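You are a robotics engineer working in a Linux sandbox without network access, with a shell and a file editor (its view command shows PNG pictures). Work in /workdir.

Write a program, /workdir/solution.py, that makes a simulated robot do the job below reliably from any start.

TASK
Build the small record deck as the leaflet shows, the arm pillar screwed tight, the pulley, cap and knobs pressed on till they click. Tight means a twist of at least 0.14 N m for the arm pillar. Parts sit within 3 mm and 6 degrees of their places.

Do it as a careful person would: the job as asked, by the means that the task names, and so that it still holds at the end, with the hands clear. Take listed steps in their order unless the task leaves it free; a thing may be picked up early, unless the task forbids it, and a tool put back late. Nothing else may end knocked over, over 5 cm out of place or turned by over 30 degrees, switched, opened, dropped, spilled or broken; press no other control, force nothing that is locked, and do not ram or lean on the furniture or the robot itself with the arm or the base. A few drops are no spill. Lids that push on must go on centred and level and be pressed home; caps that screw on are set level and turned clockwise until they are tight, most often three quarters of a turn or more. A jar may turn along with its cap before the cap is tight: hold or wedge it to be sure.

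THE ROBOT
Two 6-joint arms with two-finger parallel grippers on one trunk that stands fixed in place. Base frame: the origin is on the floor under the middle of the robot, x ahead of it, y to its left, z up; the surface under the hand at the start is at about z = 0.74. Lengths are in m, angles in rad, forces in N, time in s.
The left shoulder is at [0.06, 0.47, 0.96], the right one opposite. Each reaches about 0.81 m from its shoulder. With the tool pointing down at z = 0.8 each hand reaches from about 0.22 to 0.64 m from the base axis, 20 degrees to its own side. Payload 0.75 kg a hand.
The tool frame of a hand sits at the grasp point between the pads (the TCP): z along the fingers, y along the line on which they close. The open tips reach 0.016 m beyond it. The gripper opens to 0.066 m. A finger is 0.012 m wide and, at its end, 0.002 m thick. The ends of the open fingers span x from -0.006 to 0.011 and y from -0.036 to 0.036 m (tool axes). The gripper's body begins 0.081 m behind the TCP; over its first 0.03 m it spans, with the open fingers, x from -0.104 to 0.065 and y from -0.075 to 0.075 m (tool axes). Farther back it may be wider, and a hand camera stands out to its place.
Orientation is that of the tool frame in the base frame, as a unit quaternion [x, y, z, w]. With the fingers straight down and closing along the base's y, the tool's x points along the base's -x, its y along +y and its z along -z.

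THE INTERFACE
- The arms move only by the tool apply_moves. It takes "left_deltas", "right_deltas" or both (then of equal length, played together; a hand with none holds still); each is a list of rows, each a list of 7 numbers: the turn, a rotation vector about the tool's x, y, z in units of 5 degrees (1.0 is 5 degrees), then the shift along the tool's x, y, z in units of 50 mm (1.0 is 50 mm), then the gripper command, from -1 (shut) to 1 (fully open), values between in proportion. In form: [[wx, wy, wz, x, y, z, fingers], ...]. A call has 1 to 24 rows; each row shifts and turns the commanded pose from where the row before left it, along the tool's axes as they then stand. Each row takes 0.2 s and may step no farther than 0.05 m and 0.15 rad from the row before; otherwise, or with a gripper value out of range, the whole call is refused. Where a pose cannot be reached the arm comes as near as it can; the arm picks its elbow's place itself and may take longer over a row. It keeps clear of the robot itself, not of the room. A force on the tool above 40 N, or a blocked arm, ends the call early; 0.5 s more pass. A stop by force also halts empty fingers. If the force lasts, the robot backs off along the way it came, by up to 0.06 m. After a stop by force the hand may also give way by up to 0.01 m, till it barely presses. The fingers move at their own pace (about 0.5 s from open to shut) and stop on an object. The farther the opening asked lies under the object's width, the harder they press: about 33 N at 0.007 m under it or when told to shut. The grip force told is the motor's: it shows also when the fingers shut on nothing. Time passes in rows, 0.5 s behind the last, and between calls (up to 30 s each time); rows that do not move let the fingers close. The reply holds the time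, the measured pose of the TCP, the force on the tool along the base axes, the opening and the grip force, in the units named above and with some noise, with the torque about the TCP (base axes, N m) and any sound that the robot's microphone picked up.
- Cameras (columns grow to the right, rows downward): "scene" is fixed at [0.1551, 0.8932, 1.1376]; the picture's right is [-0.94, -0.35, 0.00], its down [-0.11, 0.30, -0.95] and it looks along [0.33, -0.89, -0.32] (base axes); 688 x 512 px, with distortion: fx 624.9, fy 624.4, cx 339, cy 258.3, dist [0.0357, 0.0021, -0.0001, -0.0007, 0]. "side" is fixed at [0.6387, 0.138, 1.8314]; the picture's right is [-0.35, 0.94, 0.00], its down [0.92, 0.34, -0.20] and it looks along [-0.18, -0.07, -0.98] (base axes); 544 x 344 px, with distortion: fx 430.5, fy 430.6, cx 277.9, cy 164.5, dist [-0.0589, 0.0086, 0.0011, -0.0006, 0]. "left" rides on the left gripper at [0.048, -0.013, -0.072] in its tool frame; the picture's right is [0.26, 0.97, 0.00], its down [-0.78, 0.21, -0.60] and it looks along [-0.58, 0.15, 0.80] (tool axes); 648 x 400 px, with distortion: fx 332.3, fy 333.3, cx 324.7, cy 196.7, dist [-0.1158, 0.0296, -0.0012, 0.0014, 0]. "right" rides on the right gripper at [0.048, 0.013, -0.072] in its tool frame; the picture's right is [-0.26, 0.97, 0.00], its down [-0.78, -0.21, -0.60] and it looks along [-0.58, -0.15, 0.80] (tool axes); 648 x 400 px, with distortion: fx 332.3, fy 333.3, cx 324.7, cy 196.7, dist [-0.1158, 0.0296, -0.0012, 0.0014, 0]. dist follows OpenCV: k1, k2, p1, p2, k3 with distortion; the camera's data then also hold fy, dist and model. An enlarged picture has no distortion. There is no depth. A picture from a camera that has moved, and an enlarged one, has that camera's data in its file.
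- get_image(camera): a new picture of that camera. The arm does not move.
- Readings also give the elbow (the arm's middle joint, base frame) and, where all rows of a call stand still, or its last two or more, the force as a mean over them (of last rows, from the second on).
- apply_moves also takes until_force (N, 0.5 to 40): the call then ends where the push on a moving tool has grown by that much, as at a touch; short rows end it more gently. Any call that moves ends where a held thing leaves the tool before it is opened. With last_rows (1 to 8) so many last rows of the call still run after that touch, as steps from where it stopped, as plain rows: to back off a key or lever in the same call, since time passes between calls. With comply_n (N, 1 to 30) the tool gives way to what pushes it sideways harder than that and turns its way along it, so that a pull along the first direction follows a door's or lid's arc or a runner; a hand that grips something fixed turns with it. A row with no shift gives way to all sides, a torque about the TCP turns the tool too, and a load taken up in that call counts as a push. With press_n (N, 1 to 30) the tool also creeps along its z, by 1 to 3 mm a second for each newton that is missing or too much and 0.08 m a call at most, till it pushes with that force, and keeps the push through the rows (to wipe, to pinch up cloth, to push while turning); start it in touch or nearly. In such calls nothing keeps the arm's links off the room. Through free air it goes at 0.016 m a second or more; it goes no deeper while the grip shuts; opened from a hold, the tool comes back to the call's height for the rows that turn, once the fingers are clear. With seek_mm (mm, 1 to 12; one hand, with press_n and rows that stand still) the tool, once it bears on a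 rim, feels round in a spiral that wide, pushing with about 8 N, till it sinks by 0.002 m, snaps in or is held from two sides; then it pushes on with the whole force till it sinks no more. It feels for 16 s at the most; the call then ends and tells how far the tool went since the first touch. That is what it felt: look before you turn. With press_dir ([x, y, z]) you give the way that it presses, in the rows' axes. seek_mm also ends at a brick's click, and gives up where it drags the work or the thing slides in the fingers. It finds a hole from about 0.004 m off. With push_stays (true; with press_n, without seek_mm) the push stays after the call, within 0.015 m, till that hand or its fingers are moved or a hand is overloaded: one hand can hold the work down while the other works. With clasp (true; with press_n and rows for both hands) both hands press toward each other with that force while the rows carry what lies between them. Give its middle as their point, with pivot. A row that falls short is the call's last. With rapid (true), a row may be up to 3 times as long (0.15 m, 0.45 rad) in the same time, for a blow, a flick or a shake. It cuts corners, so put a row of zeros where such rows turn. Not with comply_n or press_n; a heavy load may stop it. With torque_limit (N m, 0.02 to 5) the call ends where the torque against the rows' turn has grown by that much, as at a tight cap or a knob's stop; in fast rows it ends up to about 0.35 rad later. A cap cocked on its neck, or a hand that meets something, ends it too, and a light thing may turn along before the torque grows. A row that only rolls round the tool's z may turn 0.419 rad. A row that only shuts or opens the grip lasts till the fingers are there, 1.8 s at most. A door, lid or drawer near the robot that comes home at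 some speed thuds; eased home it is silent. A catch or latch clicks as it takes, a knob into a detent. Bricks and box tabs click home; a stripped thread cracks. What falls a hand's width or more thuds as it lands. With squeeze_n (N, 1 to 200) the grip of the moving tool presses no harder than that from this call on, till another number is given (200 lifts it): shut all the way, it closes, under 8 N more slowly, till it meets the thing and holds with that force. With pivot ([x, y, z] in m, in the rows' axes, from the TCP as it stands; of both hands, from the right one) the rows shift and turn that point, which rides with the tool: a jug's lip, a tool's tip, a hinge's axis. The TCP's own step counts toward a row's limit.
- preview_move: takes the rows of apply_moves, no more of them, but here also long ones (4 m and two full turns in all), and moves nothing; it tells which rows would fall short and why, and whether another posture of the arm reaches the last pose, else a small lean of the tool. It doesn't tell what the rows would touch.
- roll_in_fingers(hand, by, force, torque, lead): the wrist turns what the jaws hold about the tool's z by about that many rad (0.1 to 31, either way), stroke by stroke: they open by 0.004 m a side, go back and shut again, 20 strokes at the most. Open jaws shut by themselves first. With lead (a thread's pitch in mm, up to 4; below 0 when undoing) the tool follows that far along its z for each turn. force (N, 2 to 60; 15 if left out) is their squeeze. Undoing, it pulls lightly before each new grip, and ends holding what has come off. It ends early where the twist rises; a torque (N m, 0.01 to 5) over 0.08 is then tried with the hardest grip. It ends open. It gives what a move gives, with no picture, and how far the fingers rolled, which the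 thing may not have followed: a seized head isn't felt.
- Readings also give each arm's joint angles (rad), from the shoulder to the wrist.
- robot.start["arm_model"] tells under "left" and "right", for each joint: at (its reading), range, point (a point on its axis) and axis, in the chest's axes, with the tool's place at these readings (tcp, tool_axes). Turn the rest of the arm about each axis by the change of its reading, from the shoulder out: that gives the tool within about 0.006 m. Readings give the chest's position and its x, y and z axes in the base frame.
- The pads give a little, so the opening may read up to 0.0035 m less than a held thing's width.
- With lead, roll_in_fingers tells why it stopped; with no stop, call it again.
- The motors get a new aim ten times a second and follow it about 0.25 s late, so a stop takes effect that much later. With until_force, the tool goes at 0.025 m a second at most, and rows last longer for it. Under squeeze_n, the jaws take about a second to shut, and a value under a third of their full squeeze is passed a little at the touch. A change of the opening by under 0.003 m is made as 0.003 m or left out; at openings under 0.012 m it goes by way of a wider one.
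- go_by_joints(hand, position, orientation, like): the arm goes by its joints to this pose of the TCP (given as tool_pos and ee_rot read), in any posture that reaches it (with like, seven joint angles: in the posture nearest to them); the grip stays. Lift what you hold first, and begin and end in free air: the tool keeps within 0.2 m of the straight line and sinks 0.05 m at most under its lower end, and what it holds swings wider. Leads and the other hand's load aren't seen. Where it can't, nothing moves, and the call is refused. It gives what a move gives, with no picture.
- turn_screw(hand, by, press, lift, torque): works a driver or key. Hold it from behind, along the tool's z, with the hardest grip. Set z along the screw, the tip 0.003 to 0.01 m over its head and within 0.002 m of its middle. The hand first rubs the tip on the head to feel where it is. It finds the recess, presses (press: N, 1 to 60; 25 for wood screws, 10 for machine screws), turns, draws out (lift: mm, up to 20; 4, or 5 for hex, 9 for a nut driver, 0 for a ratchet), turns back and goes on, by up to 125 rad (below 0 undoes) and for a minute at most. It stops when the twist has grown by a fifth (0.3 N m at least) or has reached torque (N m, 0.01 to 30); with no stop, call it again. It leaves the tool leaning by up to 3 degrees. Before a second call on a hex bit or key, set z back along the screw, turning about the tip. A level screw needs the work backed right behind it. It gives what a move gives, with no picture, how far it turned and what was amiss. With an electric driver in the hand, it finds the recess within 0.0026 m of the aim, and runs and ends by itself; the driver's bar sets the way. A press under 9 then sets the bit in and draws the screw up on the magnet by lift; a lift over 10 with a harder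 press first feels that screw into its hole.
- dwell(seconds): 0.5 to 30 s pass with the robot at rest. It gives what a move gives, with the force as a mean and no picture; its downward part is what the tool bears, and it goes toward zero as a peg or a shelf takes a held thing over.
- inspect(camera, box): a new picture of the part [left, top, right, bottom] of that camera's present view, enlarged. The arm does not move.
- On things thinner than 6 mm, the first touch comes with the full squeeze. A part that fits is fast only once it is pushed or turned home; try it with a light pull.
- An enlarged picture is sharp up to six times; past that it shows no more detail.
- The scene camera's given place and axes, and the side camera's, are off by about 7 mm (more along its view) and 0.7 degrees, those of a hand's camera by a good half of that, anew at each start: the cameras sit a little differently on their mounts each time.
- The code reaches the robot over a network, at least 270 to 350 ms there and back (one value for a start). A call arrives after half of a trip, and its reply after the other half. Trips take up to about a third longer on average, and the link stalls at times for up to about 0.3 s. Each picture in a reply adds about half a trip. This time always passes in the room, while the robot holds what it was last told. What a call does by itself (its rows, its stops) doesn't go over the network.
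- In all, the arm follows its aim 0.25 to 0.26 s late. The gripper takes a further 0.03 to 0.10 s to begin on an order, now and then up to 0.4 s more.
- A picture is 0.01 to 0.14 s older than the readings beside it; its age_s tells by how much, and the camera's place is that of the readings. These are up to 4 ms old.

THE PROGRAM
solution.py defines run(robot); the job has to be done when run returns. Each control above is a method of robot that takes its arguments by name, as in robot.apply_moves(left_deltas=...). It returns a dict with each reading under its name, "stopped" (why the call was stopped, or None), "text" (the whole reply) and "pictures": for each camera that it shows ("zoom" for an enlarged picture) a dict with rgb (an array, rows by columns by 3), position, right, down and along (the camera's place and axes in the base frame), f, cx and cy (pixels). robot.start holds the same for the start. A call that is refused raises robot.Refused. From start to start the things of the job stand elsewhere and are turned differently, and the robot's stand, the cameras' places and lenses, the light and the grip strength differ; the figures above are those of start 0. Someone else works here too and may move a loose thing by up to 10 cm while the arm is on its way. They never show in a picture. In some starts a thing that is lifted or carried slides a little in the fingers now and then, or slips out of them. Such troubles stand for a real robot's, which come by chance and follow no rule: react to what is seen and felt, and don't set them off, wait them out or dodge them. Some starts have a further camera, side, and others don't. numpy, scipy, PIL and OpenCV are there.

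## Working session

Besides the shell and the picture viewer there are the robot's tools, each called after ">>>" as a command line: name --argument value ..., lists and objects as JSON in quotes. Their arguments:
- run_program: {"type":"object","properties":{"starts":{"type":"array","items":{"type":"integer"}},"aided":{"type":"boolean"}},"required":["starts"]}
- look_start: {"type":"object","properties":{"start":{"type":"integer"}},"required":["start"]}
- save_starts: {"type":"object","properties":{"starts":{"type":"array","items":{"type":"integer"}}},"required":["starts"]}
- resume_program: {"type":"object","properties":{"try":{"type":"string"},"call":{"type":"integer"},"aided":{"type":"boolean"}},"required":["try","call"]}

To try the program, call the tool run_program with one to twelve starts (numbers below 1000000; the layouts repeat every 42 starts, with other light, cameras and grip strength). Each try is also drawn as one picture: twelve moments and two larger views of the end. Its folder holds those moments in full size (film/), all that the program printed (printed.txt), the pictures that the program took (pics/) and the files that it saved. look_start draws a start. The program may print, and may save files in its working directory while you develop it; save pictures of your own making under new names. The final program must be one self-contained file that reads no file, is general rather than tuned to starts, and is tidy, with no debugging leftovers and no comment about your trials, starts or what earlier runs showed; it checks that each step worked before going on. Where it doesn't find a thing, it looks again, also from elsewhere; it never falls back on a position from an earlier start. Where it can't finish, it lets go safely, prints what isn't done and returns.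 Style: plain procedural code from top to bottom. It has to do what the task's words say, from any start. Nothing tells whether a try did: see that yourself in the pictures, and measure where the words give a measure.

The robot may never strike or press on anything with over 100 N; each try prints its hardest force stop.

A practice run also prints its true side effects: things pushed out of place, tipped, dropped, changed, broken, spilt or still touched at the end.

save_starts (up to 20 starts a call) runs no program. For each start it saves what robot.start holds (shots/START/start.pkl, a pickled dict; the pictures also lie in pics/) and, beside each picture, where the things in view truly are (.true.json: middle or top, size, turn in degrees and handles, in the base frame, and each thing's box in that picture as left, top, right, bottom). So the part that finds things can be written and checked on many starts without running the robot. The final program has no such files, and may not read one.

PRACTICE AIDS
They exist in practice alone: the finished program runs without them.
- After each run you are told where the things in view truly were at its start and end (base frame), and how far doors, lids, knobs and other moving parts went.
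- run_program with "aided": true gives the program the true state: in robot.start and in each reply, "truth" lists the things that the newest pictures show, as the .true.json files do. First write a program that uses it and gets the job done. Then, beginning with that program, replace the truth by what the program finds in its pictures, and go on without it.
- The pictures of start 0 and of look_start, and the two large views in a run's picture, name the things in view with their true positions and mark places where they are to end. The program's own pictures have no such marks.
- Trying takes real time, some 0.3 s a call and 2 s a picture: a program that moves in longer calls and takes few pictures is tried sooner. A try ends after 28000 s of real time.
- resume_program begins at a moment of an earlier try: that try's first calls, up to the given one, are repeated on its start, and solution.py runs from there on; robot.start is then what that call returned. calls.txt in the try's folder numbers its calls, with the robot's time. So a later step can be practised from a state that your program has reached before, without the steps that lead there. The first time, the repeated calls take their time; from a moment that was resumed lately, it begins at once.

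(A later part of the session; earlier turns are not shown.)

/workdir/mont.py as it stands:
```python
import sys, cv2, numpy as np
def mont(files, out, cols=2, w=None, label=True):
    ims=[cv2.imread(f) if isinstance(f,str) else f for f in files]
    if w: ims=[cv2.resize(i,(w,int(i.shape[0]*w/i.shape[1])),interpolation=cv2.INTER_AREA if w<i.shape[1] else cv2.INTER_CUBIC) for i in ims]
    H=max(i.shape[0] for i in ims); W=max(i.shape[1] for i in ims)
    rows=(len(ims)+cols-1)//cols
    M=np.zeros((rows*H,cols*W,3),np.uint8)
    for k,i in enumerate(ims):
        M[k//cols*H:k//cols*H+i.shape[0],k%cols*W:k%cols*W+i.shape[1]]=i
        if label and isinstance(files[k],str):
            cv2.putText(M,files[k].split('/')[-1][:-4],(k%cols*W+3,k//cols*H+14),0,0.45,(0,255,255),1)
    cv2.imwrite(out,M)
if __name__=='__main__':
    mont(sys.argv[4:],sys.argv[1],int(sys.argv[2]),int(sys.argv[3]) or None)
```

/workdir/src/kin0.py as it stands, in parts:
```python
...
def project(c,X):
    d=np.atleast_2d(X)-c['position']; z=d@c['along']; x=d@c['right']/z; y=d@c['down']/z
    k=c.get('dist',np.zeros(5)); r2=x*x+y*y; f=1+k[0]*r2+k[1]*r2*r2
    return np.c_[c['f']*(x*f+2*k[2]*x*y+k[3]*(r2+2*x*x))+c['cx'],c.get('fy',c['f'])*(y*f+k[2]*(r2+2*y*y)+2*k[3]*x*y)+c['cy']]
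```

```bash
cd /workdir
cat > src/a_geometry.py <<'EOF'
"""Builds the small record deck with two arms.

Every part is found and measured by fitting its edges to the hand cameras' pictures.
Poses are 4 x 4 matrices; lengths are in metres unless a name says mm.
"""
from types import SimpleNamespace

import cv2
import numpy as np
from scipy.spatial.transform import Rotation

# ---------------------------------------------------------------- geometry

MM = 0.001
DEG = np.pi / 180
EX, EY, EZ = np.eye(3)


def unit(v):
    v = np.asarray(v, float)
    return v / np.maximum(np.linalg.norm(v, axis=-1, keepdims=True), 1e-12)


def norm(v):
    return float(np.linalg.norm(v))


def wrap(angle):
    return (angle + np.pi) % (2 * np.pi) - np.pi


def rot(vector):
    return cv2.Rodrigues(np.array(vector, float))[0]


def rotvec(R):
    return Rotation.from_matrix(R).as_rotvec()


def angle_between(a, b):
    return float(np.arccos(np.clip(unit(a) @ unit(b), -1, 1)))


def swing(a, b):
    """The smallest rotation that takes direction a to direction b."""
    axis = np.cross(a, b)
    if norm(axis) < 1e-9:
        axis = np.cross(a, (0.6, 0.48, 0.64))
    return rot(unit(axis) * angle_between(a, b))


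def frame(p=(0, 0, 0), R=None):
    T = np.eye(4)
    T[:3, 3] = p
    if R is not None:
        T[:3, :3] = R
    return T


def inv(T):
    return frame(-T[:3, :3].T @ T[:3, 3], T[:3, :3].T)


def carry(T, points):
    return np.asarray(points) @ T[:3, :3].T + T[:3, 3]


def shifted(T, shift):
    return frame(T[:3, 3] + shift, T[:3, :3])


def nudged(T, twist):
    return frame(T[:3, 3] + twist[:3], rot(twist[3:]) @ T[:3, :3])


def twist_between(A, B):
    """The shift and turn, in the outer frame's axes, that take pose A to pose B."""
    return np.r_[B[:3, 3] - A[:3, 3], rotvec(B[:3, :3] @ A[:3, :3].T)]


def heading(v):
    return float(np.arctan2(v[1], v[0]))

EOF
cat > src/c_vision.py <<'EOF'

# ---------------------------------------------------------------- pictures and edge fitting

def make_view(picture, pose=None):
    """A picture with its lens and its camera's pose (x right, y down, z along the view)."""
    if pose is None:
        pose = given_camera(picture)
    return SimpleNamespace(
        pose=pose, f=picture["f"], fy=picture.get("fy", picture["f"]), cx=picture["cx"], cy=picture["cy"],
        dist=np.array(picture.get("dist", np.zeros(5)), float), rgb=picture["rgb"], blockers=[],
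        levels=[picture["rgb"].astype(np.float32)], cache={})


def given_camera(picture):
    u, _, vt = np.linalg.svd(np.c_[picture["right"], picture["down"], picture["along"]])
    return frame(picture["position"], u @ vt)


def project(view, points):
    """Pixels and depths of points."""
    local = (np.atleast_2d(points) - view.pose[:3, 3]) @ view.pose[:3, :3]
    depth = np.maximum(local[:, 2], 1e-4)
    x, y = local[:, 0] / depth, local[:, 1] / depth
    k1, k2, p1, p2, _ = view.dist
    r2 = x * x + y * y
    bend = 1 + k1 * np.minimum(r2, 2.5) + k2 * np.minimum(r2, 2.5) ** 2
    u = view.f * (x * bend + 2 * p1 * x * y + p2 * (r2 + 2 * x * x)) + view.cx
    v = view.fy * (y * bend + p1 * (r2 + 2 * y * y) + 2 * p2 * x * y) + view.cy
    return np.c_[u, v], depth


def rays(view, pixels):
    lens = np.array([[view.f, 0, view.cx], [0, view.fy, view.cy], [0, 0, 1]])
    flat = cv2.undistortPoints(np.array(pixels, float).reshape(-1, 1, 2), lens, view.dist).reshape(-1, 2)
    return unit(np.c_[flat, np.ones(len(flat))] @ view.pose[:3, :3].T)


def on_level(view, pixels, height):
    """Where the pixels' rays meet a level plane."""
    ray, eye = rays(view, pixels), view.pose[:3, 3]
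    return eye + ray * ((height - eye[2]) / np.minimum(ray[:, 2], -1e-3))[:, None]


def in_picture(view, pixels, margin=2):
    rows, columns = view.rgb.shape[:2]
    return (pixels >= margin).all(1) & (pixels[:, 0] < columns - 1 - margin) & (pixels[:, 1] < rows - 1 - margin)


def level(view, n):
    while len(view.levels) <= n:
        view.levels.append(cv2.pyrDown(view.levels[-1]))
    return view.levels[n]


def sample(image, pixels):
    flat = np.ascontiguousarray(pixels.reshape(len(pixels), -1, 2), np.float32)
    values = cv2.remap(image, flat, None, cv2.INTER_LINEAR, borderMode=cv2.BORDER_REPLICATE)
    return values.reshape(pixels.shape[:-1] + image.shape[2:])


def hidden(solids, points, eye, slack=0.15 * MM):
    """Which points the solids hide from the eye; all in the solids' own frame."""
    way = eye - points
    blocked = np.zeros(len(points), bool)
    for solid in solids:
        offset = solid.centre - points
        along = np.clip((offset * way).sum(1) / (way * way).sum(1), 0, 1)
        near = np.flatnonzero((((offset - along[:, None] * way) ** 2).sum(1) < solid.bound ** 2) & ~blocked)
        if not len(near):
            continue
        p, d = points[near], way[near]
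        gap, rate = solid.offsets - slack - p @ solid.normals.T, d @ solid.normals.T
        t = gap / np.where(np.abs(rate) < 1e-12, 1e-12, rate)
        enter = np.where(rate <= -1e-12, t, 0).max(1).clip(0)
        leave = np.where(rate > -1e-12, t, 1).min(1).clip(None, 1)
        if solid.radius:
            p, d = p - solid.centre, d - np.outer(d @ solid.axis, solid.axis)
            p = p - np.outer(p @ solid.axis, solid.axis)
            a, b = (d * d).sum(1) + 1e-15, (p * d).sum(1)
            root = np.sqrt(np.maximum(b * b - a * ((p * p).sum(1) - (solid.radius - slack) ** 2), 0))
            enter, leave = np.maximum(enter, (-b - root) / a), np.minimum(leave, (-b + root) / a)
        blocked[near] = enter < leave
    return blocked


def unblocked(view, points):
    free = np.ones(len(points), bool)
    for shape, T in view.blockers:
        back = inv(T)
        free &= ~hidden(shape.solids, carry(back, points), carry(back, view.pose[:3, 3]))
    return free


def visible_edges(shape, T, view, spacing):
    """Points about `spacing` pixels apart on the edges that the view shows, with their normals in the picture."""
    eye = carry(inv(T), view.pose[:3, 3])
    edges = shape.edges
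    sight = unit(eye - edges[:, 0:3])
    edges = [edges[np.maximum((sight * edges[:, 6:9]).sum(1), (sight * edges[:, 9:12]).sum(1)) > 0.03]]
    for start, axis, length, radius, tag in shape.barrels:
        across = eye - start - axis * ((eye - start) @ axis)
        if norm(across) > 1.3 * radius:
            cosine, toward = radius / norm(across), unit(across)
            for side in (-1, 1):
                out = cosine * toward + side * np.sqrt(1 - cosine ** 2) * np.cross(axis, toward)
                edges.append(line(start + radius * out, start + radius * out + length * axis, out, out, tag))
    edges = np.vstack(edges)
    points = carry(T, edges[:, :3])
    pixels, depth = project(view, points)
    step = project(view, points + edges[:, 3:6] @ T[:3, :3].T)[0] - pixels
    length = np.linalg.norm(step, axis=1) * (in_picture(view, pixels) & (depth > 0.02))
    keep = np.flatnonzero(np.diff(np.floor(np.cumsum(np.minimum(length / spacing, 1))), prepend=0) > 0)
    keep = keep[~hidden(shape.solids, edges[keep, :3], eye)]
    keep = keep[unblocked(view, points[keep])]
    return edges[keep], pixels[keep], unit(step[keep])[:, ::-1] * (1, -1), depth[keep]


def edge_candidates(view, pixels, normals, reach):
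    """Offsets (pixels) and strengths (0 to 1) of the colour steps along each normal."""
    n = int(np.clip(np.ceil(np.log2(reach / 14)), 0, 4))
    scale = 2 ** n
    half = int(np.ceil(reach / scale / 0.7)) + 2
    offsets = np.arange(-half, half + 1) * 0.7
    lines = pixels[:, None] / scale + normals[:, None] * offsets[None, :, None]
    along = normals[:, None, ::-1] * (1, -1)
    profile = sum(sample(level(view, n), lines + k * along) for k in (-1.3, 0, 1.3)) / 3
    slope = profile[:, 2:] - profile[:, :-2]
    contrast = np.linalg.norm(slope, axis=2)
    relative = contrast / np.sqrt(profile[:, 1:-1].mean(2) + 25)
    before, here, after = contrast[:, :-2], contrast[:, 1:-1], contrast[:, 2:]
    peak = (here > before) & (here >= after)
    fraction = 0.5 * (before - after) / np.where(peak, before - 2 * here + after, -1)
    strength = relative[:, 1:-1] ** 2
    strength = strength / (strength + 1.0 + 0.05 * strength.max(1, keepdims=True))
    return (offsets[2:-2] + 0.7 * fraction * peak) * scale, strength * peak


def edge_terms(shape, T, view, reach, spacing):
    """Edge candidates of one view, in metres at the object, and how a twist of T moves the model's edges."""
    edges, pixels, normals, depth = visible_edges(shape, T, view, spacing)
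    if len(edges) < 3:
        return None
    size = depth / view.f
    offsets, strengths = edge_candidates(view, pixels, normals, max(reach / np.median(size), 2.5))
    points = carry(T, edges[:, :3])
    slopes = np.stack([((project(view, points + 1e-5 * e)[0] - pixels) * normals).sum(1) for e in np.eye(3)], 1)
    slopes *= size[:, None] / 1e-5
    return SimpleNamespace(offsets=offsets * size[:, None], strengths=strengths, size=size, edges=edges,
                           pixels=pixels, jacobian=np.c_[slopes, np.cross(points - T[:3, 3], slopes)])


def best_matches(term, predicted, width):
    """For each edge point: its likeliest offset, and how good that match is."""
    width = np.maximum(width, 0.8 * term.size)[:, None]
    merit = term.strengths * np.exp(-0.5 * ((term.offsets - predicted[:, None]) / width) ** 2)
    rows, best = np.arange(len(merit)), merit.argmax(1)
    return term.offsets[rows, best], merit[rows, best], width[:, 0]


def stiffness(shift, turn):
    """A prior's information matrix from its spreads along and about the frame's axes."""
    return np.diag(np.r_[np.ones(3) * shift, np.ones(3) * turn] ** -2.0)


def fit_pose(shape, T, views, prior, widths, anchor=None, spacing=4):
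    """Moves T so that the shape's edges meet those in the views, in rounds of narrowing widths."""
    anchor = T if anchor is None else anchor
    result = SimpleNamespace(pose=T, score=0.0, count=0, information=prior, terms=[])
    for width in widths:
        terms = [t for t in (edge_terms(shape, T, v, 2.5 * width, spacing) for v in views) if t]
        if not terms:
            return result
        twist, pull = np.zeros(6), twist_between(T, anchor)
        for narrow in (1, 0.8, 0.6):
            information, gradient, merits = prior.copy(), prior @ pull, []
            for term in terms:
                offsets, merit, used = best_matches(term, term.jacobian @ twist, width * narrow)
                weighted = term.jacobian * (merit / (4 * used ** 2))[:, None]
                information += weighted.T @ term.jacobian
                gradient += weighted.T @ offsets
                merits.append(merit)
            twist = np.linalg.solve(information, gradient)
        T = nudged(T, twist)
        merits = np.concatenate(merits)
        result = SimpleNamespace(pose=T, score=float(merits.mean()), count=len(merits),
                                 information=information, terms=terms)
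    return result


def edge_maps(view, n):
    """Edge strength of a pyramid level across eight directions, spread by about a pixel."""
    if ("edges", n) not in view.cache:
        image = cv2.GaussianBlur(level(view, n), (0, 0), 0.6)
        gx, gy = (cv2.Sobel(image, -1, dx, 1 - dx, scale=0.175) for dx in (1, 0))
        light = image.mean(2) + 25
        xx, xy, yy = ((a * b).sum(2) / light for a, b in ((gx, gx), (gx, gy), (gy, gy)))
        maps = []
        for a in np.arange(8) * np.pi / 8:
            across = np.cos(a) ** 2 * xx + np.sin(2 * a) * xy + np.sin(a) ** 2 * yy
            maps.append(np.pad(across * (across / (xx + yy + 1e-6)) ** 3 / (xx + yy + 2.0), 1))
        view.cache["edges", n] = np.array(maps, np.float32)
    return view.cache["edges", n]


def shift_search(shape, T, view, reach, grain, count=1):
    """The best poses among those that T takes as the camera pans; reach and grain are metres at the object."""
    eye = view.pose[:3, 3]
    edges, pixels, normals, depth = visible_edges(shape, T, view, 2)
    if len(edges) < 8:
        return []
    size = np.median(depth) / view.f
    n = int(np.clip(np.round(np.log2(grain / size)), 0, 4))
    pick = np.linspace(0, len(edges) - 1, min(len(edges), 260)).astype(int)
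    half = int(np.ceil(reach / size / 2 ** n))
    maps = edge_maps(view, n)
    bins = np.round(np.arctan2(normals[pick, 1], normals[pick, 0]) / (np.pi / 8)).astype(int) % 8
    spots, steps = np.round(pixels[pick] / 2 ** n).astype(int) + 1, np.arange(-half, half + 1)
    rows = np.clip(spots[:, 1, None] + steps, 0, maps.shape[1] - 1)
    columns = np.clip(spots[:, 0, None] + steps, 0, maps.shape[2] - 1)
    scores = maps[bins[:, None, None], rows[:, :, None], columns[:, None, :]].mean(0)
    peaks = np.argwhere(scores >= cv2.dilate(scores, np.ones((3, 3))))
    peaks = peaks[np.argsort(-scores[peaks[:, 0], peaks[:, 1]])[:count]]
    middle, found = pixels.mean(0), []
    for row, column in peaks:
        pan = swing(*rays(view, [middle, middle + (np.array([column, row]) - half) * 2 ** n]))
        found.append((float(scores[row, column]), frame(eye + pan @ (T[:3, 3] - eye), pan @ T[:3, :3])))
    return found

EOF
cat > src/b_shapes.py <<'EOF'

# ---------------------------------------------------------------- shapes
# A shape holds convex solids (for hiding and for clearance) and points on its edges. An edge point is a row of:
# place, step to the next point, the normals of the two faces that meet there, and the edge's number.
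# The measures of the pieces are in millimetres.

def line(a, b, normal_a, normal_b, tag=0):
    n = max(2, int(norm(b - a) / (0.5 * MM)))
    rest = np.r_[(b - a) / n, normal_a, normal_b, tag]
    return np.c_[a + np.outer((np.arange(n) + 0.5) / n, b - a), np.tile(rest, (n, 1))]


def circle(centre, axis, radius, face_a, face_b):
    """A round edge; each face's normal is given as (outward, along the axis)."""
    n = max(16, int(2 * np.pi * radius / (0.5 * MM)))
    a = np.arange(n) * 2 * np.pi / n
    out = np.c_[np.cos(a), np.sin(a), 0 * a] @ swing(EZ, axis).T
    normals = [unit(f[0] * out + f[1] * axis) for f in (face_a, face_b)]
    return np.c_[centre + radius * out, np.cross(axis, out) * 2 * np.pi * radius / n, *normals, 0 * a]


def piece(edges=(), solids=(), barrels=()):
    return SimpleNamespace(edges=list(edges), solids=list(solids), barrels=list(barrels))


def convex(normals, offsets, corners, colour, radius=0, axis=None):
    centre = (corners.min(0) + corners.max(0)) / 2
    return SimpleNamespace(normals=np.array(normals), offsets=np.array(offsets), corners=corners, centre=centre,
                           bound=np.linalg.norm(corners - centre, axis=1).max(), radius=radius, axis=axis,
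                           colour=colour)


def cylinder(radius, low, high, colour, bevel=(0, 0), at=(0, 0, 0), axis=EZ):
    r, low, high, at = radius * MM, low * MM, high * MM, np.array(at) * MM
    edges = []
    for end, cut, way in ((low, bevel[0] * MM, -1), (high, bevel[1] * MM, 1)):
        if cut:
            edges.append(circle(at + axis * (end - way * cut), axis, r, (1, 0), (1, way)))
        edges.append(circle(at + axis * end, axis, r - cut, (1, way if cut else 0), (0, way)))
    a = np.arange(16) * np.pi / 8
    rim = r * np.c_[np.cos(a), np.sin(a), 0 * a] @ swing(EZ, axis).T
    solid = convex([axis, -axis], [at @ axis + high, -at @ axis - low],
                   np.r_[at + rim + axis * low, at + rim + axis * high], colour, r, axis)
    barrel = (at + axis * (low + bevel[0] * MM), axis, high - low - sum(bevel) * MM, r)
    return piece(edges, [solid], [barrel] if barrel[2] > 1.5 * MM else [])


def block(low, high, colour):
    low, high = np.array(low) * MM, np.array(high) * MM
    edges = []
    for i in range(3):
        j, k = (i + 1) % 3, (i + 2) % 3
        for side_j, side_k in ((-1, -1), (-1, 1), (1, -1), (1, 1)):
            a = low.copy()
            a[j], a[k] = (high if side_j > 0 else low)[j], (high if side_k > 0 else low)[k]
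            edges.append(line(a, a + np.eye(3)[i] * (high - low)[i], side_j * np.eye(3)[j], side_k * np.eye(3)[k]))
    corners = np.array([[x, y, z] for x in (low[0], high[0]) for y in (low[1], high[1]) for z in (low[2], high[2])])
    return piece(edges, [convex(np.r_[np.eye(3), -np.eye(3)], np.r_[high, -low], corners, colour)])


def ring(radius, height, way=1, at=(0, 0, 0), axis=EZ):
    """A round mark or the rim of a hole on a face that looks along the axis (way 1) or against it (-1)."""
    return piece([circle((np.array(at) + axis * height) * MM, axis, radius * MM, (0, way), (0, way))])


def outline(corners, normal):
    """A straight-sided mark or the rim of a hole on a face."""
    corners = np.array(corners) * MM
    return piece([line(a, b, normal, normal) for a, b in zip(corners, np.roll(corners, -1, 0))])


def shape_of(*pieces):
    edges = [e for p in pieces for e in p.edges]
    edges = [np.c_[e[:, :12], np.full(len(e), i)] for i, e in enumerate(edges)]
    barrels = [b + (len(edges) + i,) for i, b in enumerate(b for p in pieces for b in p.barrels)]
    solids = [s for p in pieces for s in p.solids]
    return SimpleNamespace(edges=np.vstack(edges) if edges else np.zeros((0, 13)), barrels=barrels, solids=solids,
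                           corners=np.vstack([s.corners for s in solids]))


# The plinth's frame: the middle of its top, x to the right and y to the back as seen from the knobs' side.
BEARING, IDLER_POST, MOTOR_SHAFT = (-25, 10, 0), (-63, 50, 0), (-73, 22, 0)
STUD, SOCKET, KNOB_SHAFTS = (108, 55, 0), (108, -20, 0), ((-118, -75, 0), (55, -80, 0))
PLINTH_TOP = 36 * MM

SHAPES = {
    "plinth": shape_of(
        block((-140, -100, -30), (140, 100, 0), "wood"),
        ring(11, 0, at=BEARING), ring(5, 0, at=BEARING),
        cylinder(7, 0, 3, "metal", at=IDLER_POST), cylinder(3, 3, 16, "metal", (0, 1), IDLER_POST),
        ring(9, 0.5, at=MOTOR_SHAFT), cylinder(2, 0.5, 10, "metal", (0, 0.8), MOTOR_SHAFT),
        cylinder(4, 0, 14, "metal", (0, 1.5), STUD),
        outline(np.array(SOCKET) + [(-5, -4, 0), (5, -4, 0), (5, 4, 0), (-5, 4, 0)], EZ),
        *[cylinder(6, 0, 2, "metal", at=at) for at in KNOB_SHAFTS],
        *[cylinder(3, 2, 12, "metal", (0, 1), at) for at in KNOB_SHAFTS]),
    "idler": shape_of(cylinder(20, 0, 12, "red"), ring(14, 12), ring(4, 12), ring(14, 0, -1), ring(4, 0, -1)),
    "pulley": shape_of(cylinder(7, 0, 15, "brass", (0, 1)), ring(3, 0, -1)),
    "spindle": shape_of(cylinder(4, 0, 22, "metal", (1, 0)), cylinder(14, 22, 38, "metal"),
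                        cylinder(3.5, 38, 70, "metal", (0, 1))),
    "platter": shape_of(cylinder(85, 0, 18, "metal"), cylinder(82, 18, 20, "cork"), cylinder(18, 20, 34, "metal"),
                        ring(4, 34)),
    "rest": shape_of(block((-4, -3, 0), (4, 3, 10), "cream"), block((-8, -6, 10), (8, 6, 40), "cream"),
                     block((-9, -6, 40), (-5, 6, 50), "cream"), block((5, -6, 40), (9, 6, 50), "cream")),
    "pillar": shape_of(cylinder(13, 0, 24, "black"), cylinder(4, 24, 49, "metal", (0, 1.2)), ring(5, 0, -1)),
    "arm": shape_of(cylinder(11, 0, 16, "metal"), ring(4.3, 16),
                    cylinder(4, -105, -10, "metal", at=(0, 0, 8), axis=EY), block((-2.5, -118, 5.5), (2.5, -105, 10.5), "metal"),
                    cylinder(5.5, 10, 16, "metal", at=(0, 0, 8), axis=EY),
                    cylinder(4, 16, 36, "metal", (0, 1), (0, 0, 8), EY)),
    "cap": shape_of(cylinder(9.5, 0, 14, "orange", (0, 1.5)), ring(5, 0, -1)),
    "headshell": shape_of(block((-8, -15, 7), (8, 15, 21), "black"), block((-6, -13, 0), (6, 9, 7), "red"),
                          outline([(-3, 15, 11), (3, 15, 11), (3, 15, 17), (-3, 15, 17)], EY)),
    "counterweight": shape_of(cylinder(12, -9, 9, "metal"), ring(5.3, 9), ring(5.3, -9, -1)),
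    "weight": shape_of(cylinder(20, 0, 16, "brass", (0, 2)), ring(5, 0, -1)),
    "knob": shape_of(cylinder(11, 0, 16, "cream", (0, 1.5)), ring(4, 0, -1)),
}

EOF
cat > dev.py <<'EOF'
import os, glob, pickle, json, sys, time
ROOT=os.path.dirname(os.path.abspath(__file__)) if '__file__' in globals() and 'dev.py' in __file__ else '/workdir'
def source(): return ''.join(open(f).read() for f in sorted(glob.glob('/workdir/src/[a-w]_*.py')))
exec(compile(source(),'lib','exec'))
np.set_printoptions(precision=3,suppress=True,linewidth=200)
from mont import mont
def draw(view,items,scale=1,crop=None):
    img=np.ascontiguousarray(view.rgb[:,:,::-1]); 
    if scale!=1: img=cv2.resize(img,None,fx=scale,fy=scale,interpolation=cv2.INTER_CUBIC)
    allp=[]
    for k,(shape,T) in enumerate(items):
        e,px,n,d=visible_edges(shape,T,view,3/scale)
        px=(px+0.5)*scale-0.5; allp.append(px)
        for p in px: cv2.circle(img,(int(p[0]*16),int(p[1]*16)),8,[(0,255,0),(255,0,255),(0,255,255),(255,255,0)][k%4],-1,cv2.LINE_AA,4)
    if crop and len(allp[0]):
        lo=np.maximum(allp[0].min(0)-crop,0).astype(int); hi=(allp[0].max(0)+crop).astype(int); img=img[lo[1]:hi[1],lo[0]:hi[0]]
    return img
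def fitsz(img,w,h):
    s=min(w/img.shape[1],h/img.shape[0]); return cv2.resize(img,None,fx=s,fy=s,interpolation=cv2.INTER_AREA if s<1 else cv2.INTER_CUBIC)
NAMES={'deck plinth':'plinth','idler wheel':'idler','platter spindle':'spindle','deck platter':'platter','record weight':'weight','arm rest':'rest','tone arm':'arm','counterweight':'counterweight','headshell':'headshell','motor pulley':'pulley','arm pillar':'pillar','pivot cap':'cap','deck knob':'knob'}
def true_pose(t):
    n=NAMES[t['name']]; R=rot(EZ*t['yaw']*DEG); c=np.array(t['centre'])
    if n=='plinth': return frame([c[0],c[1],0.75+PLINTH_TOP],R)
    if n=='counterweight': R=R@rot(EX*np.pi/2)
    s=SHAPES[n].corners; return frame(c-R@(s.min(0)+s.max(0))/2,R)
EOF
cat > exp/v1.py <<'EOF'
from dev import *
L=pickle.load(open('runs/005_start5/log.pkl','rb'))
T0=true_pose([t for t in L[0]['reply']['truth'] if t['name']=='deck plinth'][0])
ims=[]
for e in L[1:]:
    if e['tag']!='plinth': continue
    v=make_view(list(e['reply']['pictures'].values())[0]); t0=time.time()
    best=None
    for s,T in shift_search(SHAPES['plinth'],T0,v,0.03,0.003,3):
        r=fit_pose(SHAPES['plinth'],T,[v],stiffness(0.02,0.1),[0.008,0.005,0.003,0.002,0.001,0.001])
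        if best is None or r.score>best.score: best=r
    print(round(best.score,2),best.count,twist_between(T0,best.pose)*np.r_[[1000]*3,[57.3]*3],round(time.time()-t0,2))
    ims.append(draw(v,[(SHAPES['plinth'],best.pose)]))
mont(ims[:6]+ims[14:17],'tmp/a.png',3)
EOF
PYTHONPATH=. python3 exp/v1.py
```

```text
Traceback (most recent call last):
  File "/workdir/exp/v1.py", line 1, in <module>
    from dev import *
  File "/workdir/dev.py", line 4, in <module>
    exec(compile(source(),'lib','exec'))
    ~~~~^^^^^^^^^^^^^^^^^^^^^^^^^^^^^^^^
  File "lib", line 8, in <module>
    img=np.ascontiguousarray(view.rgb[:,:,::-1]);
    ^^^^^^
ModuleNotFoundError: No module named 'cv2'
```

View /workdir/tmp/a.png

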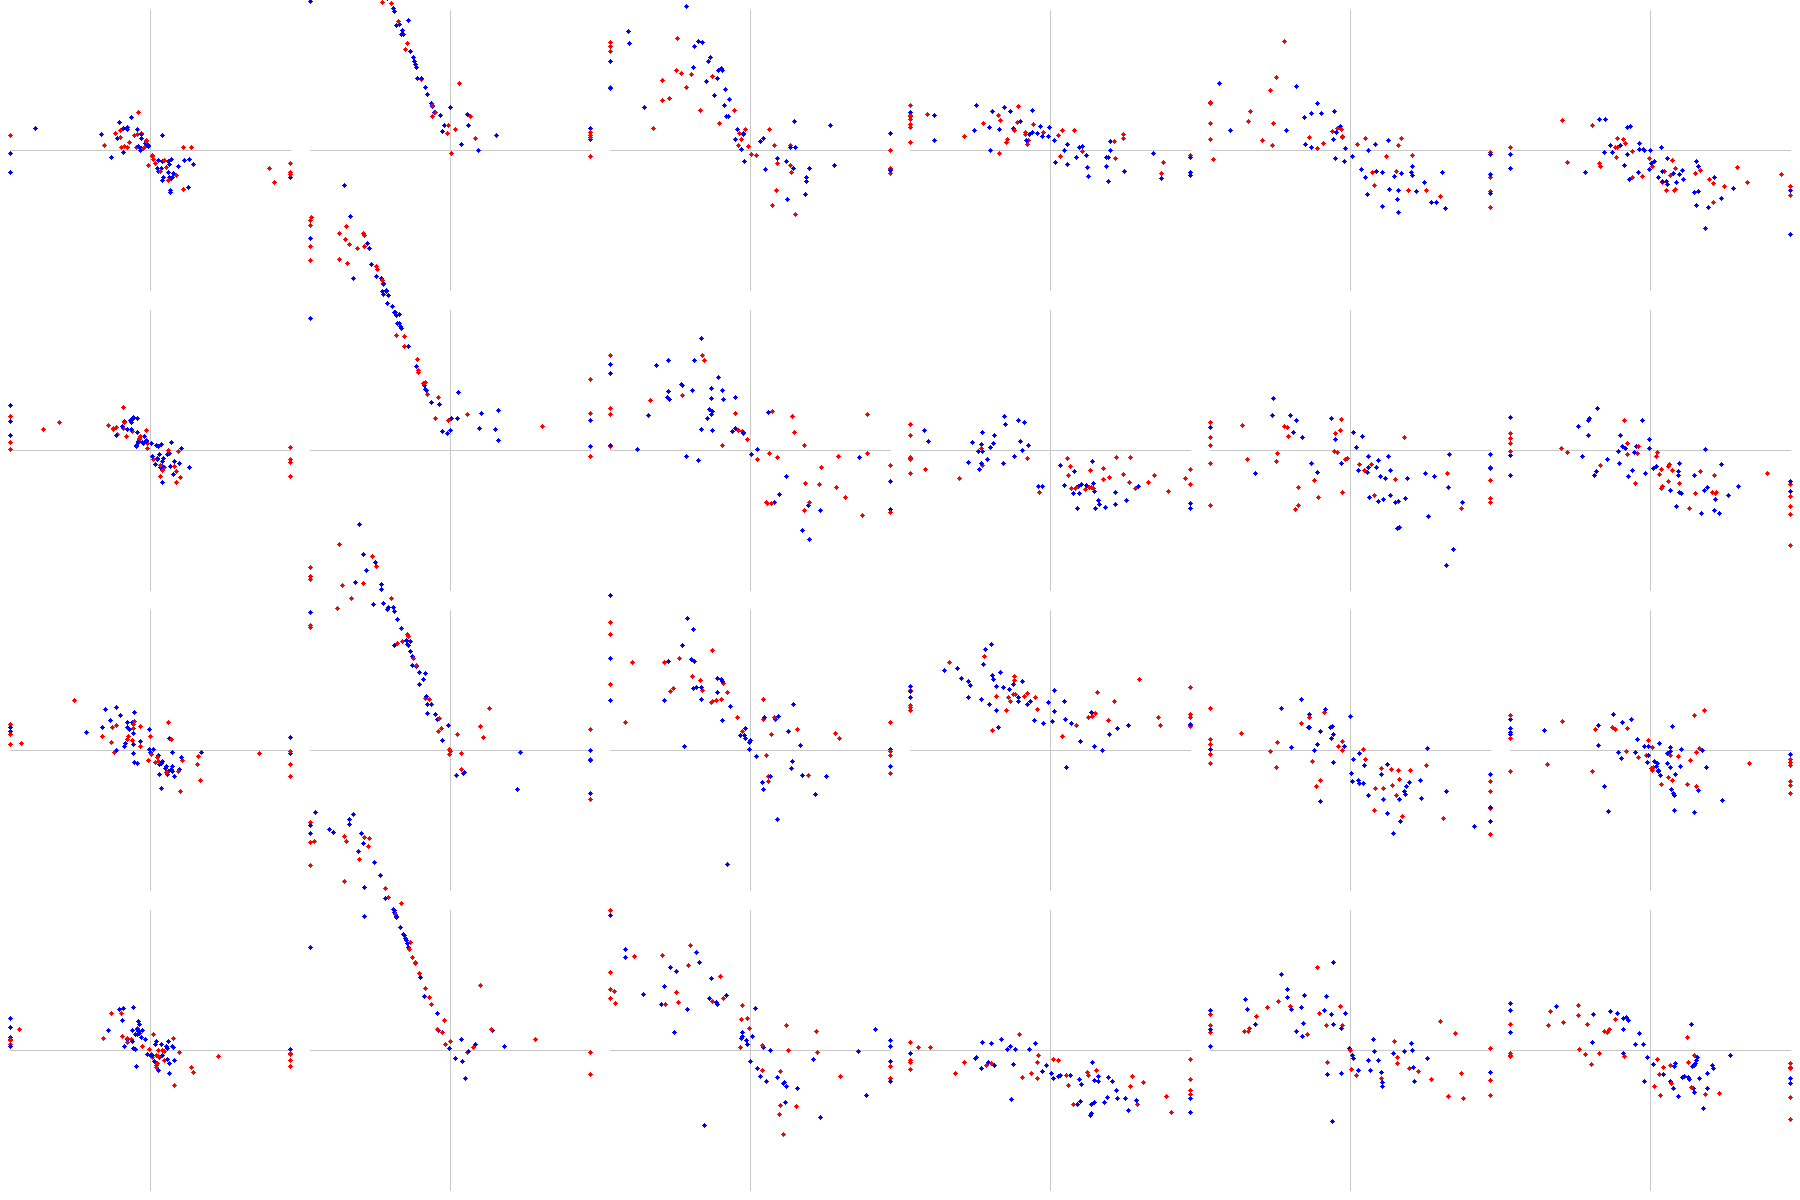

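```bash
cd /workdir; cat > py <<'EOF'
#!/bin/bash
cd /workdir; PYTHONPATH=/workdir:$PYTHONPATH OPENBLAS_NUM_THREADS=1 exec python3 "$@"
EOF
chmod +x py; ./py exp/v1.py
```

```text
0.55 368 [-5.536 -0.606 -2.538  0.456  2.501 -0.656] 0.09
0.53 440 [-8.96   0.404 -4.974  0.752  2.359 -0.286] 0.09
0.61 356 [-6.644  0.498 -2.614  0.538  2.196 -0.435] 0.08
0.55 486 [-4.025 -0.533 -3.397  0.709  2.058 -0.596] 0.09
0.5 498 [-7.645 -2.286 -6.188  0.531  2.531 -0.336] 0.09
0.54 477 [-7.092  0.219 -3.182  0.533  2.235 -0.129] 0.1
0.4 551 [-4.952 -2.885 -4.356  0.33  -0.314 -0.533] 0.1
0.53 381 [-9.967  0.705 -0.087  0.708  2.479  0.118] 0.09
0.49 351 [-10.32    2.501  -0.397   0.969   2.897   0.035] 0.08
0.61 493 [-7.263 -0.013 -4.815  0.75   2.365 -0.378] 0.09
0.42 380 [-1.915 -2.691 -5.986 -0.11  -1.757 -0.887] 0.08
0.49 383 [-15.027  -3.105  12.909   0.483   1.455  -0.54 ] 0.09
0.61 511 [-7.275 -0.354 -3.181  0.793  2.805  0.207] 0.09
0.59 526 [-7.052 -2.171 -6.501  0.563  2.456 -0.519] 0.1
0.6 483 [ -1.218 -19.273   3.456  -2.054  -1.919  -1.254] 0.09
0.51 547 [ -7.686 -18.823   6.432  -1.841  -1.886  -1.905] 0.1
0.59 472 [  0.656 -16.93    3.015  -1.716  -1.713  -0.496] 0.09
0.51 456 [ -0.275 -19.975   4.429  -2.707  -3.101  -2.46 ] 0.09
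0.5 502 [ -8.114 -19.641   3.701  -1.854  -1.348  -2.075] 0.09
0.52 465 [-0.531 -5.992 -1.267 -0.382 -2.293  0.004] 0.09
0.42 484 [ -4.121 -16.754   7.395  -1.62   -3.233  -1.396] 0.09
0.45 446 [  0.293 -24.029   4.783  -2.149  -1.98   -1.568] 0.08
0.41 531 [-6.462 -9.516  7.795 -2.052 -2.59  -2.213] 0.1
0.47 552 [ -2.908 -16.016   3.137  -1.412  -1.283  -1.229] 0.09
0.45 520 [ -6.45  -15.779  11.298  -1.217  -3.115  -1.334] 0.09
0.46 518 [ -4.108 -19.187   5.265  -1.477  -3.332  -1.505] 0.09
0.37 526 [ -6.981 -14.421   9.792  -4.143  -0.432  -1.504] 0.09
0.59 441 [-1.361 -8.171 -2.569 -0.899 -2.461 -0.719] 0.09
```

View /workdir/tmp/a.png

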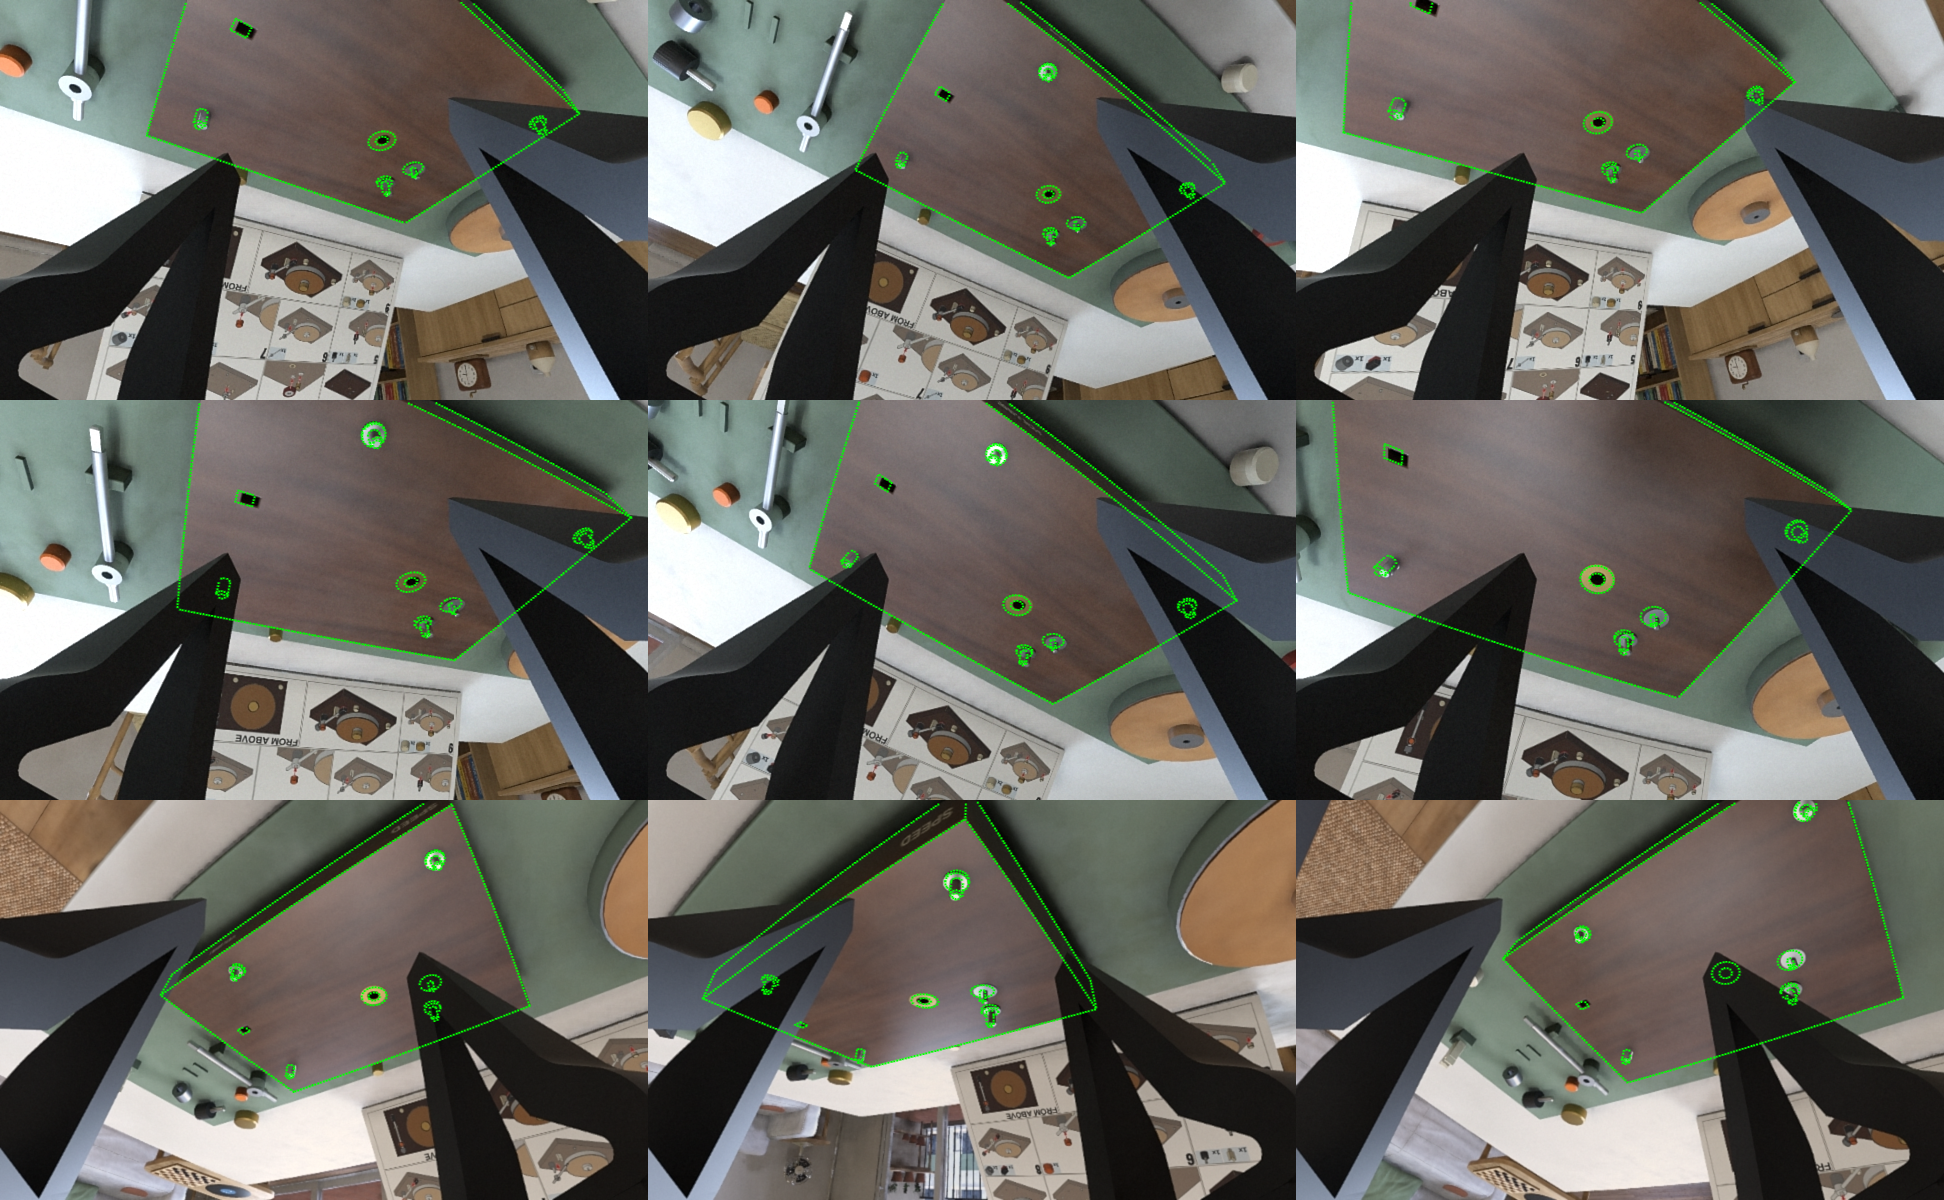

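```bash
cd /workdir; cat > exp/f1.py <<'EOF'
from dev import *
def toolview(st,h,pic=None):
    pic=pic or st['pictures'][h]
    Tt=frame(st[h+'_tool_pos'],Rotation.from_quat(st[h+'_ee_rot']).as_matrix())
    return make_view(pic,inv(Tt)@given_camera(pic))
if __name__=='__main__':
  ims=[]
  for s in (0,3,5,10):
    st=pickle.load(open(f'shots/{s}/start.pkl','rb'))
    for h in ('right','left'):
        v=toolview(st,h)
        if s==0: print(h,v.pose)
        g=(255*(v.rgb/255.)**0.55).astype(np.uint8)
        if h=='right': ims.append(g[:,:,::-1])
        for sg in (-1,1):
            xs=np.arange(-0.035,0.04,0.0002); zs=np.arange(-0.05,0.025,0.0002)
            X,Z=np.meshgrid(xs,zs); P=np.c_[X.ravel(),np.full(X.size,sg*0.033),Z.ravel()]
            px,_=project(v,P); im=cv2.remap(g,px.reshape(X.shape+(2,)).astype(np.float32),None,cv2.INTER_LINEAR)[:,:,::-1].copy()
            for k in range(-30,40,10):
                cv2.line(im,((k+35)*5,0),((k+35)*5,374),(0,160,0) if k else (0,0,255))
            for k in range(-50,25,10):
                cv2.line(im,(0,(k+50)*5),(374,(k+50)*5),(0,160,0) if k else (0,0,255))
            ims.append(im)
  rows=[np.hstack([cv2.resize(ims[i*5],(607,375))]+ims[i*5+1:i*5+5]) for i in range(4)]
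  cv2.imwrite('tmp/a.png',np.vstack(rows))
EOF
./py exp/f1.py
```

```text
right [[-0.255 -0.775 -0.578  0.048]
 [ 0.967 -0.206 -0.152  0.013]
 [-0.001 -0.597  0.802 -0.073]
 [ 0.     0.     0.     1.   ]]
left [[ 0.257 -0.775 -0.577  0.048]
 [ 0.966  0.205  0.155 -0.013]
 [-0.002 -0.597  0.802 -0.073]
 [ 0.     0.     0.     1.   ]]Traceback (most recent call last):
  File "/workdir/exp/f1.py", line 24, in <module>
    rows=[np.hstack([cv2.resize(ims[i*5],(607,375))]+ims[i*5+1:i*5+5]) for i in range(4)]
          ~~~~~~~~~^^^^^^^^^^^^^^^^^^^^^^^^^^^^^^^^^^^^^^^^^^^^^^^^^^^
    return _nx.concatenate(arrs, 1, dtype=dtype, casting=casting)
           ~~~~~~~~~~~~~~~^^^^^^^^^^^^^^^^^^^^^^^^^^^^^^^^^^^^^^^
ValueError: all the input array dimensions except for the concatenation axis must match exactly, but along dimension 0, the array at index 0 has size 375 and the array at index 1 has size 376
```

View /workdir/tmp/a.png

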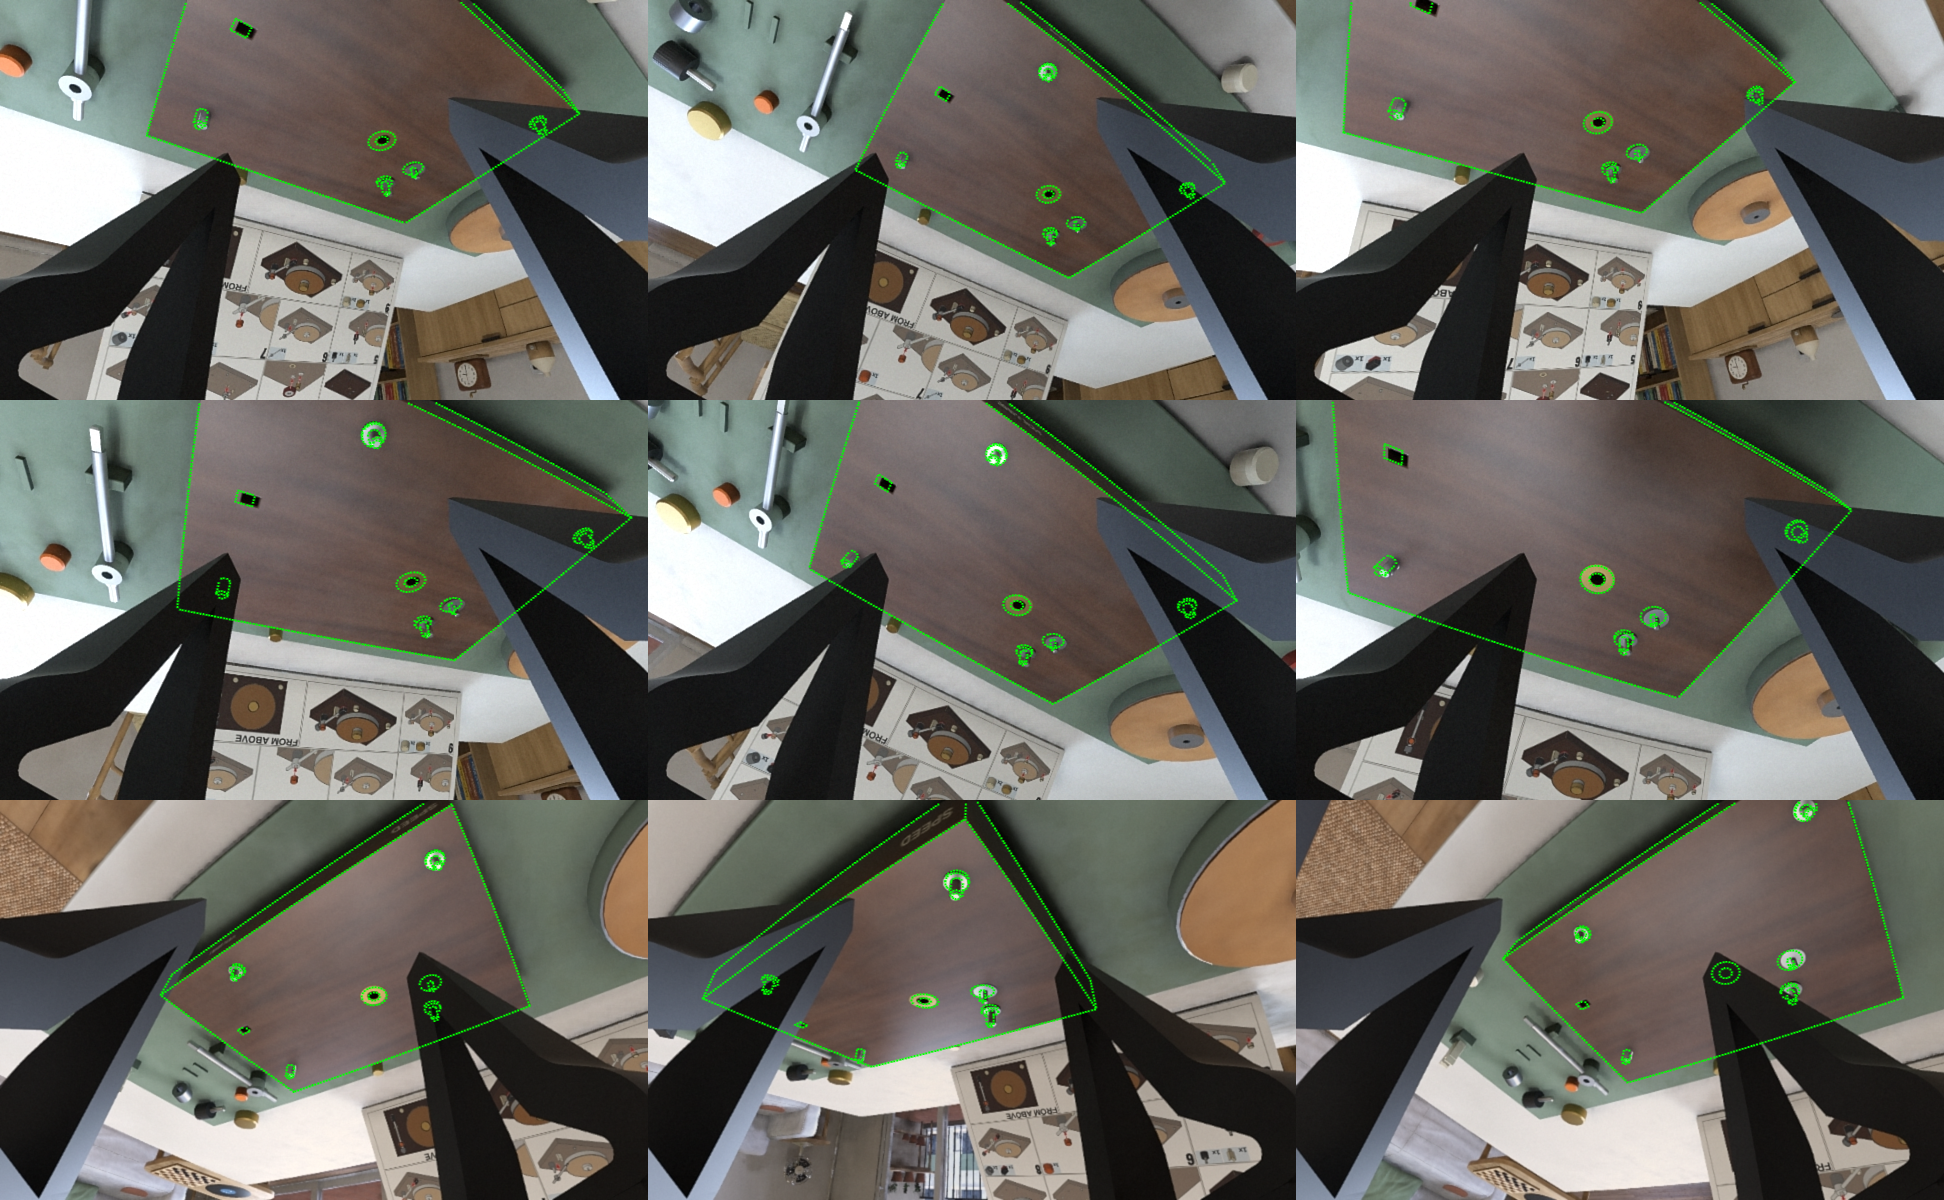

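```bash
cd /workdir; sed -i 's#^cd /workdir;#cd /workdir; rm -f tmp/a.png;#' py; sed -i 's/ims.append(im)$/ims.append(im[:375,:375])/' exp/f1.py; ./py exp/f1.py >/dev/null
```

```text
(no output)
```

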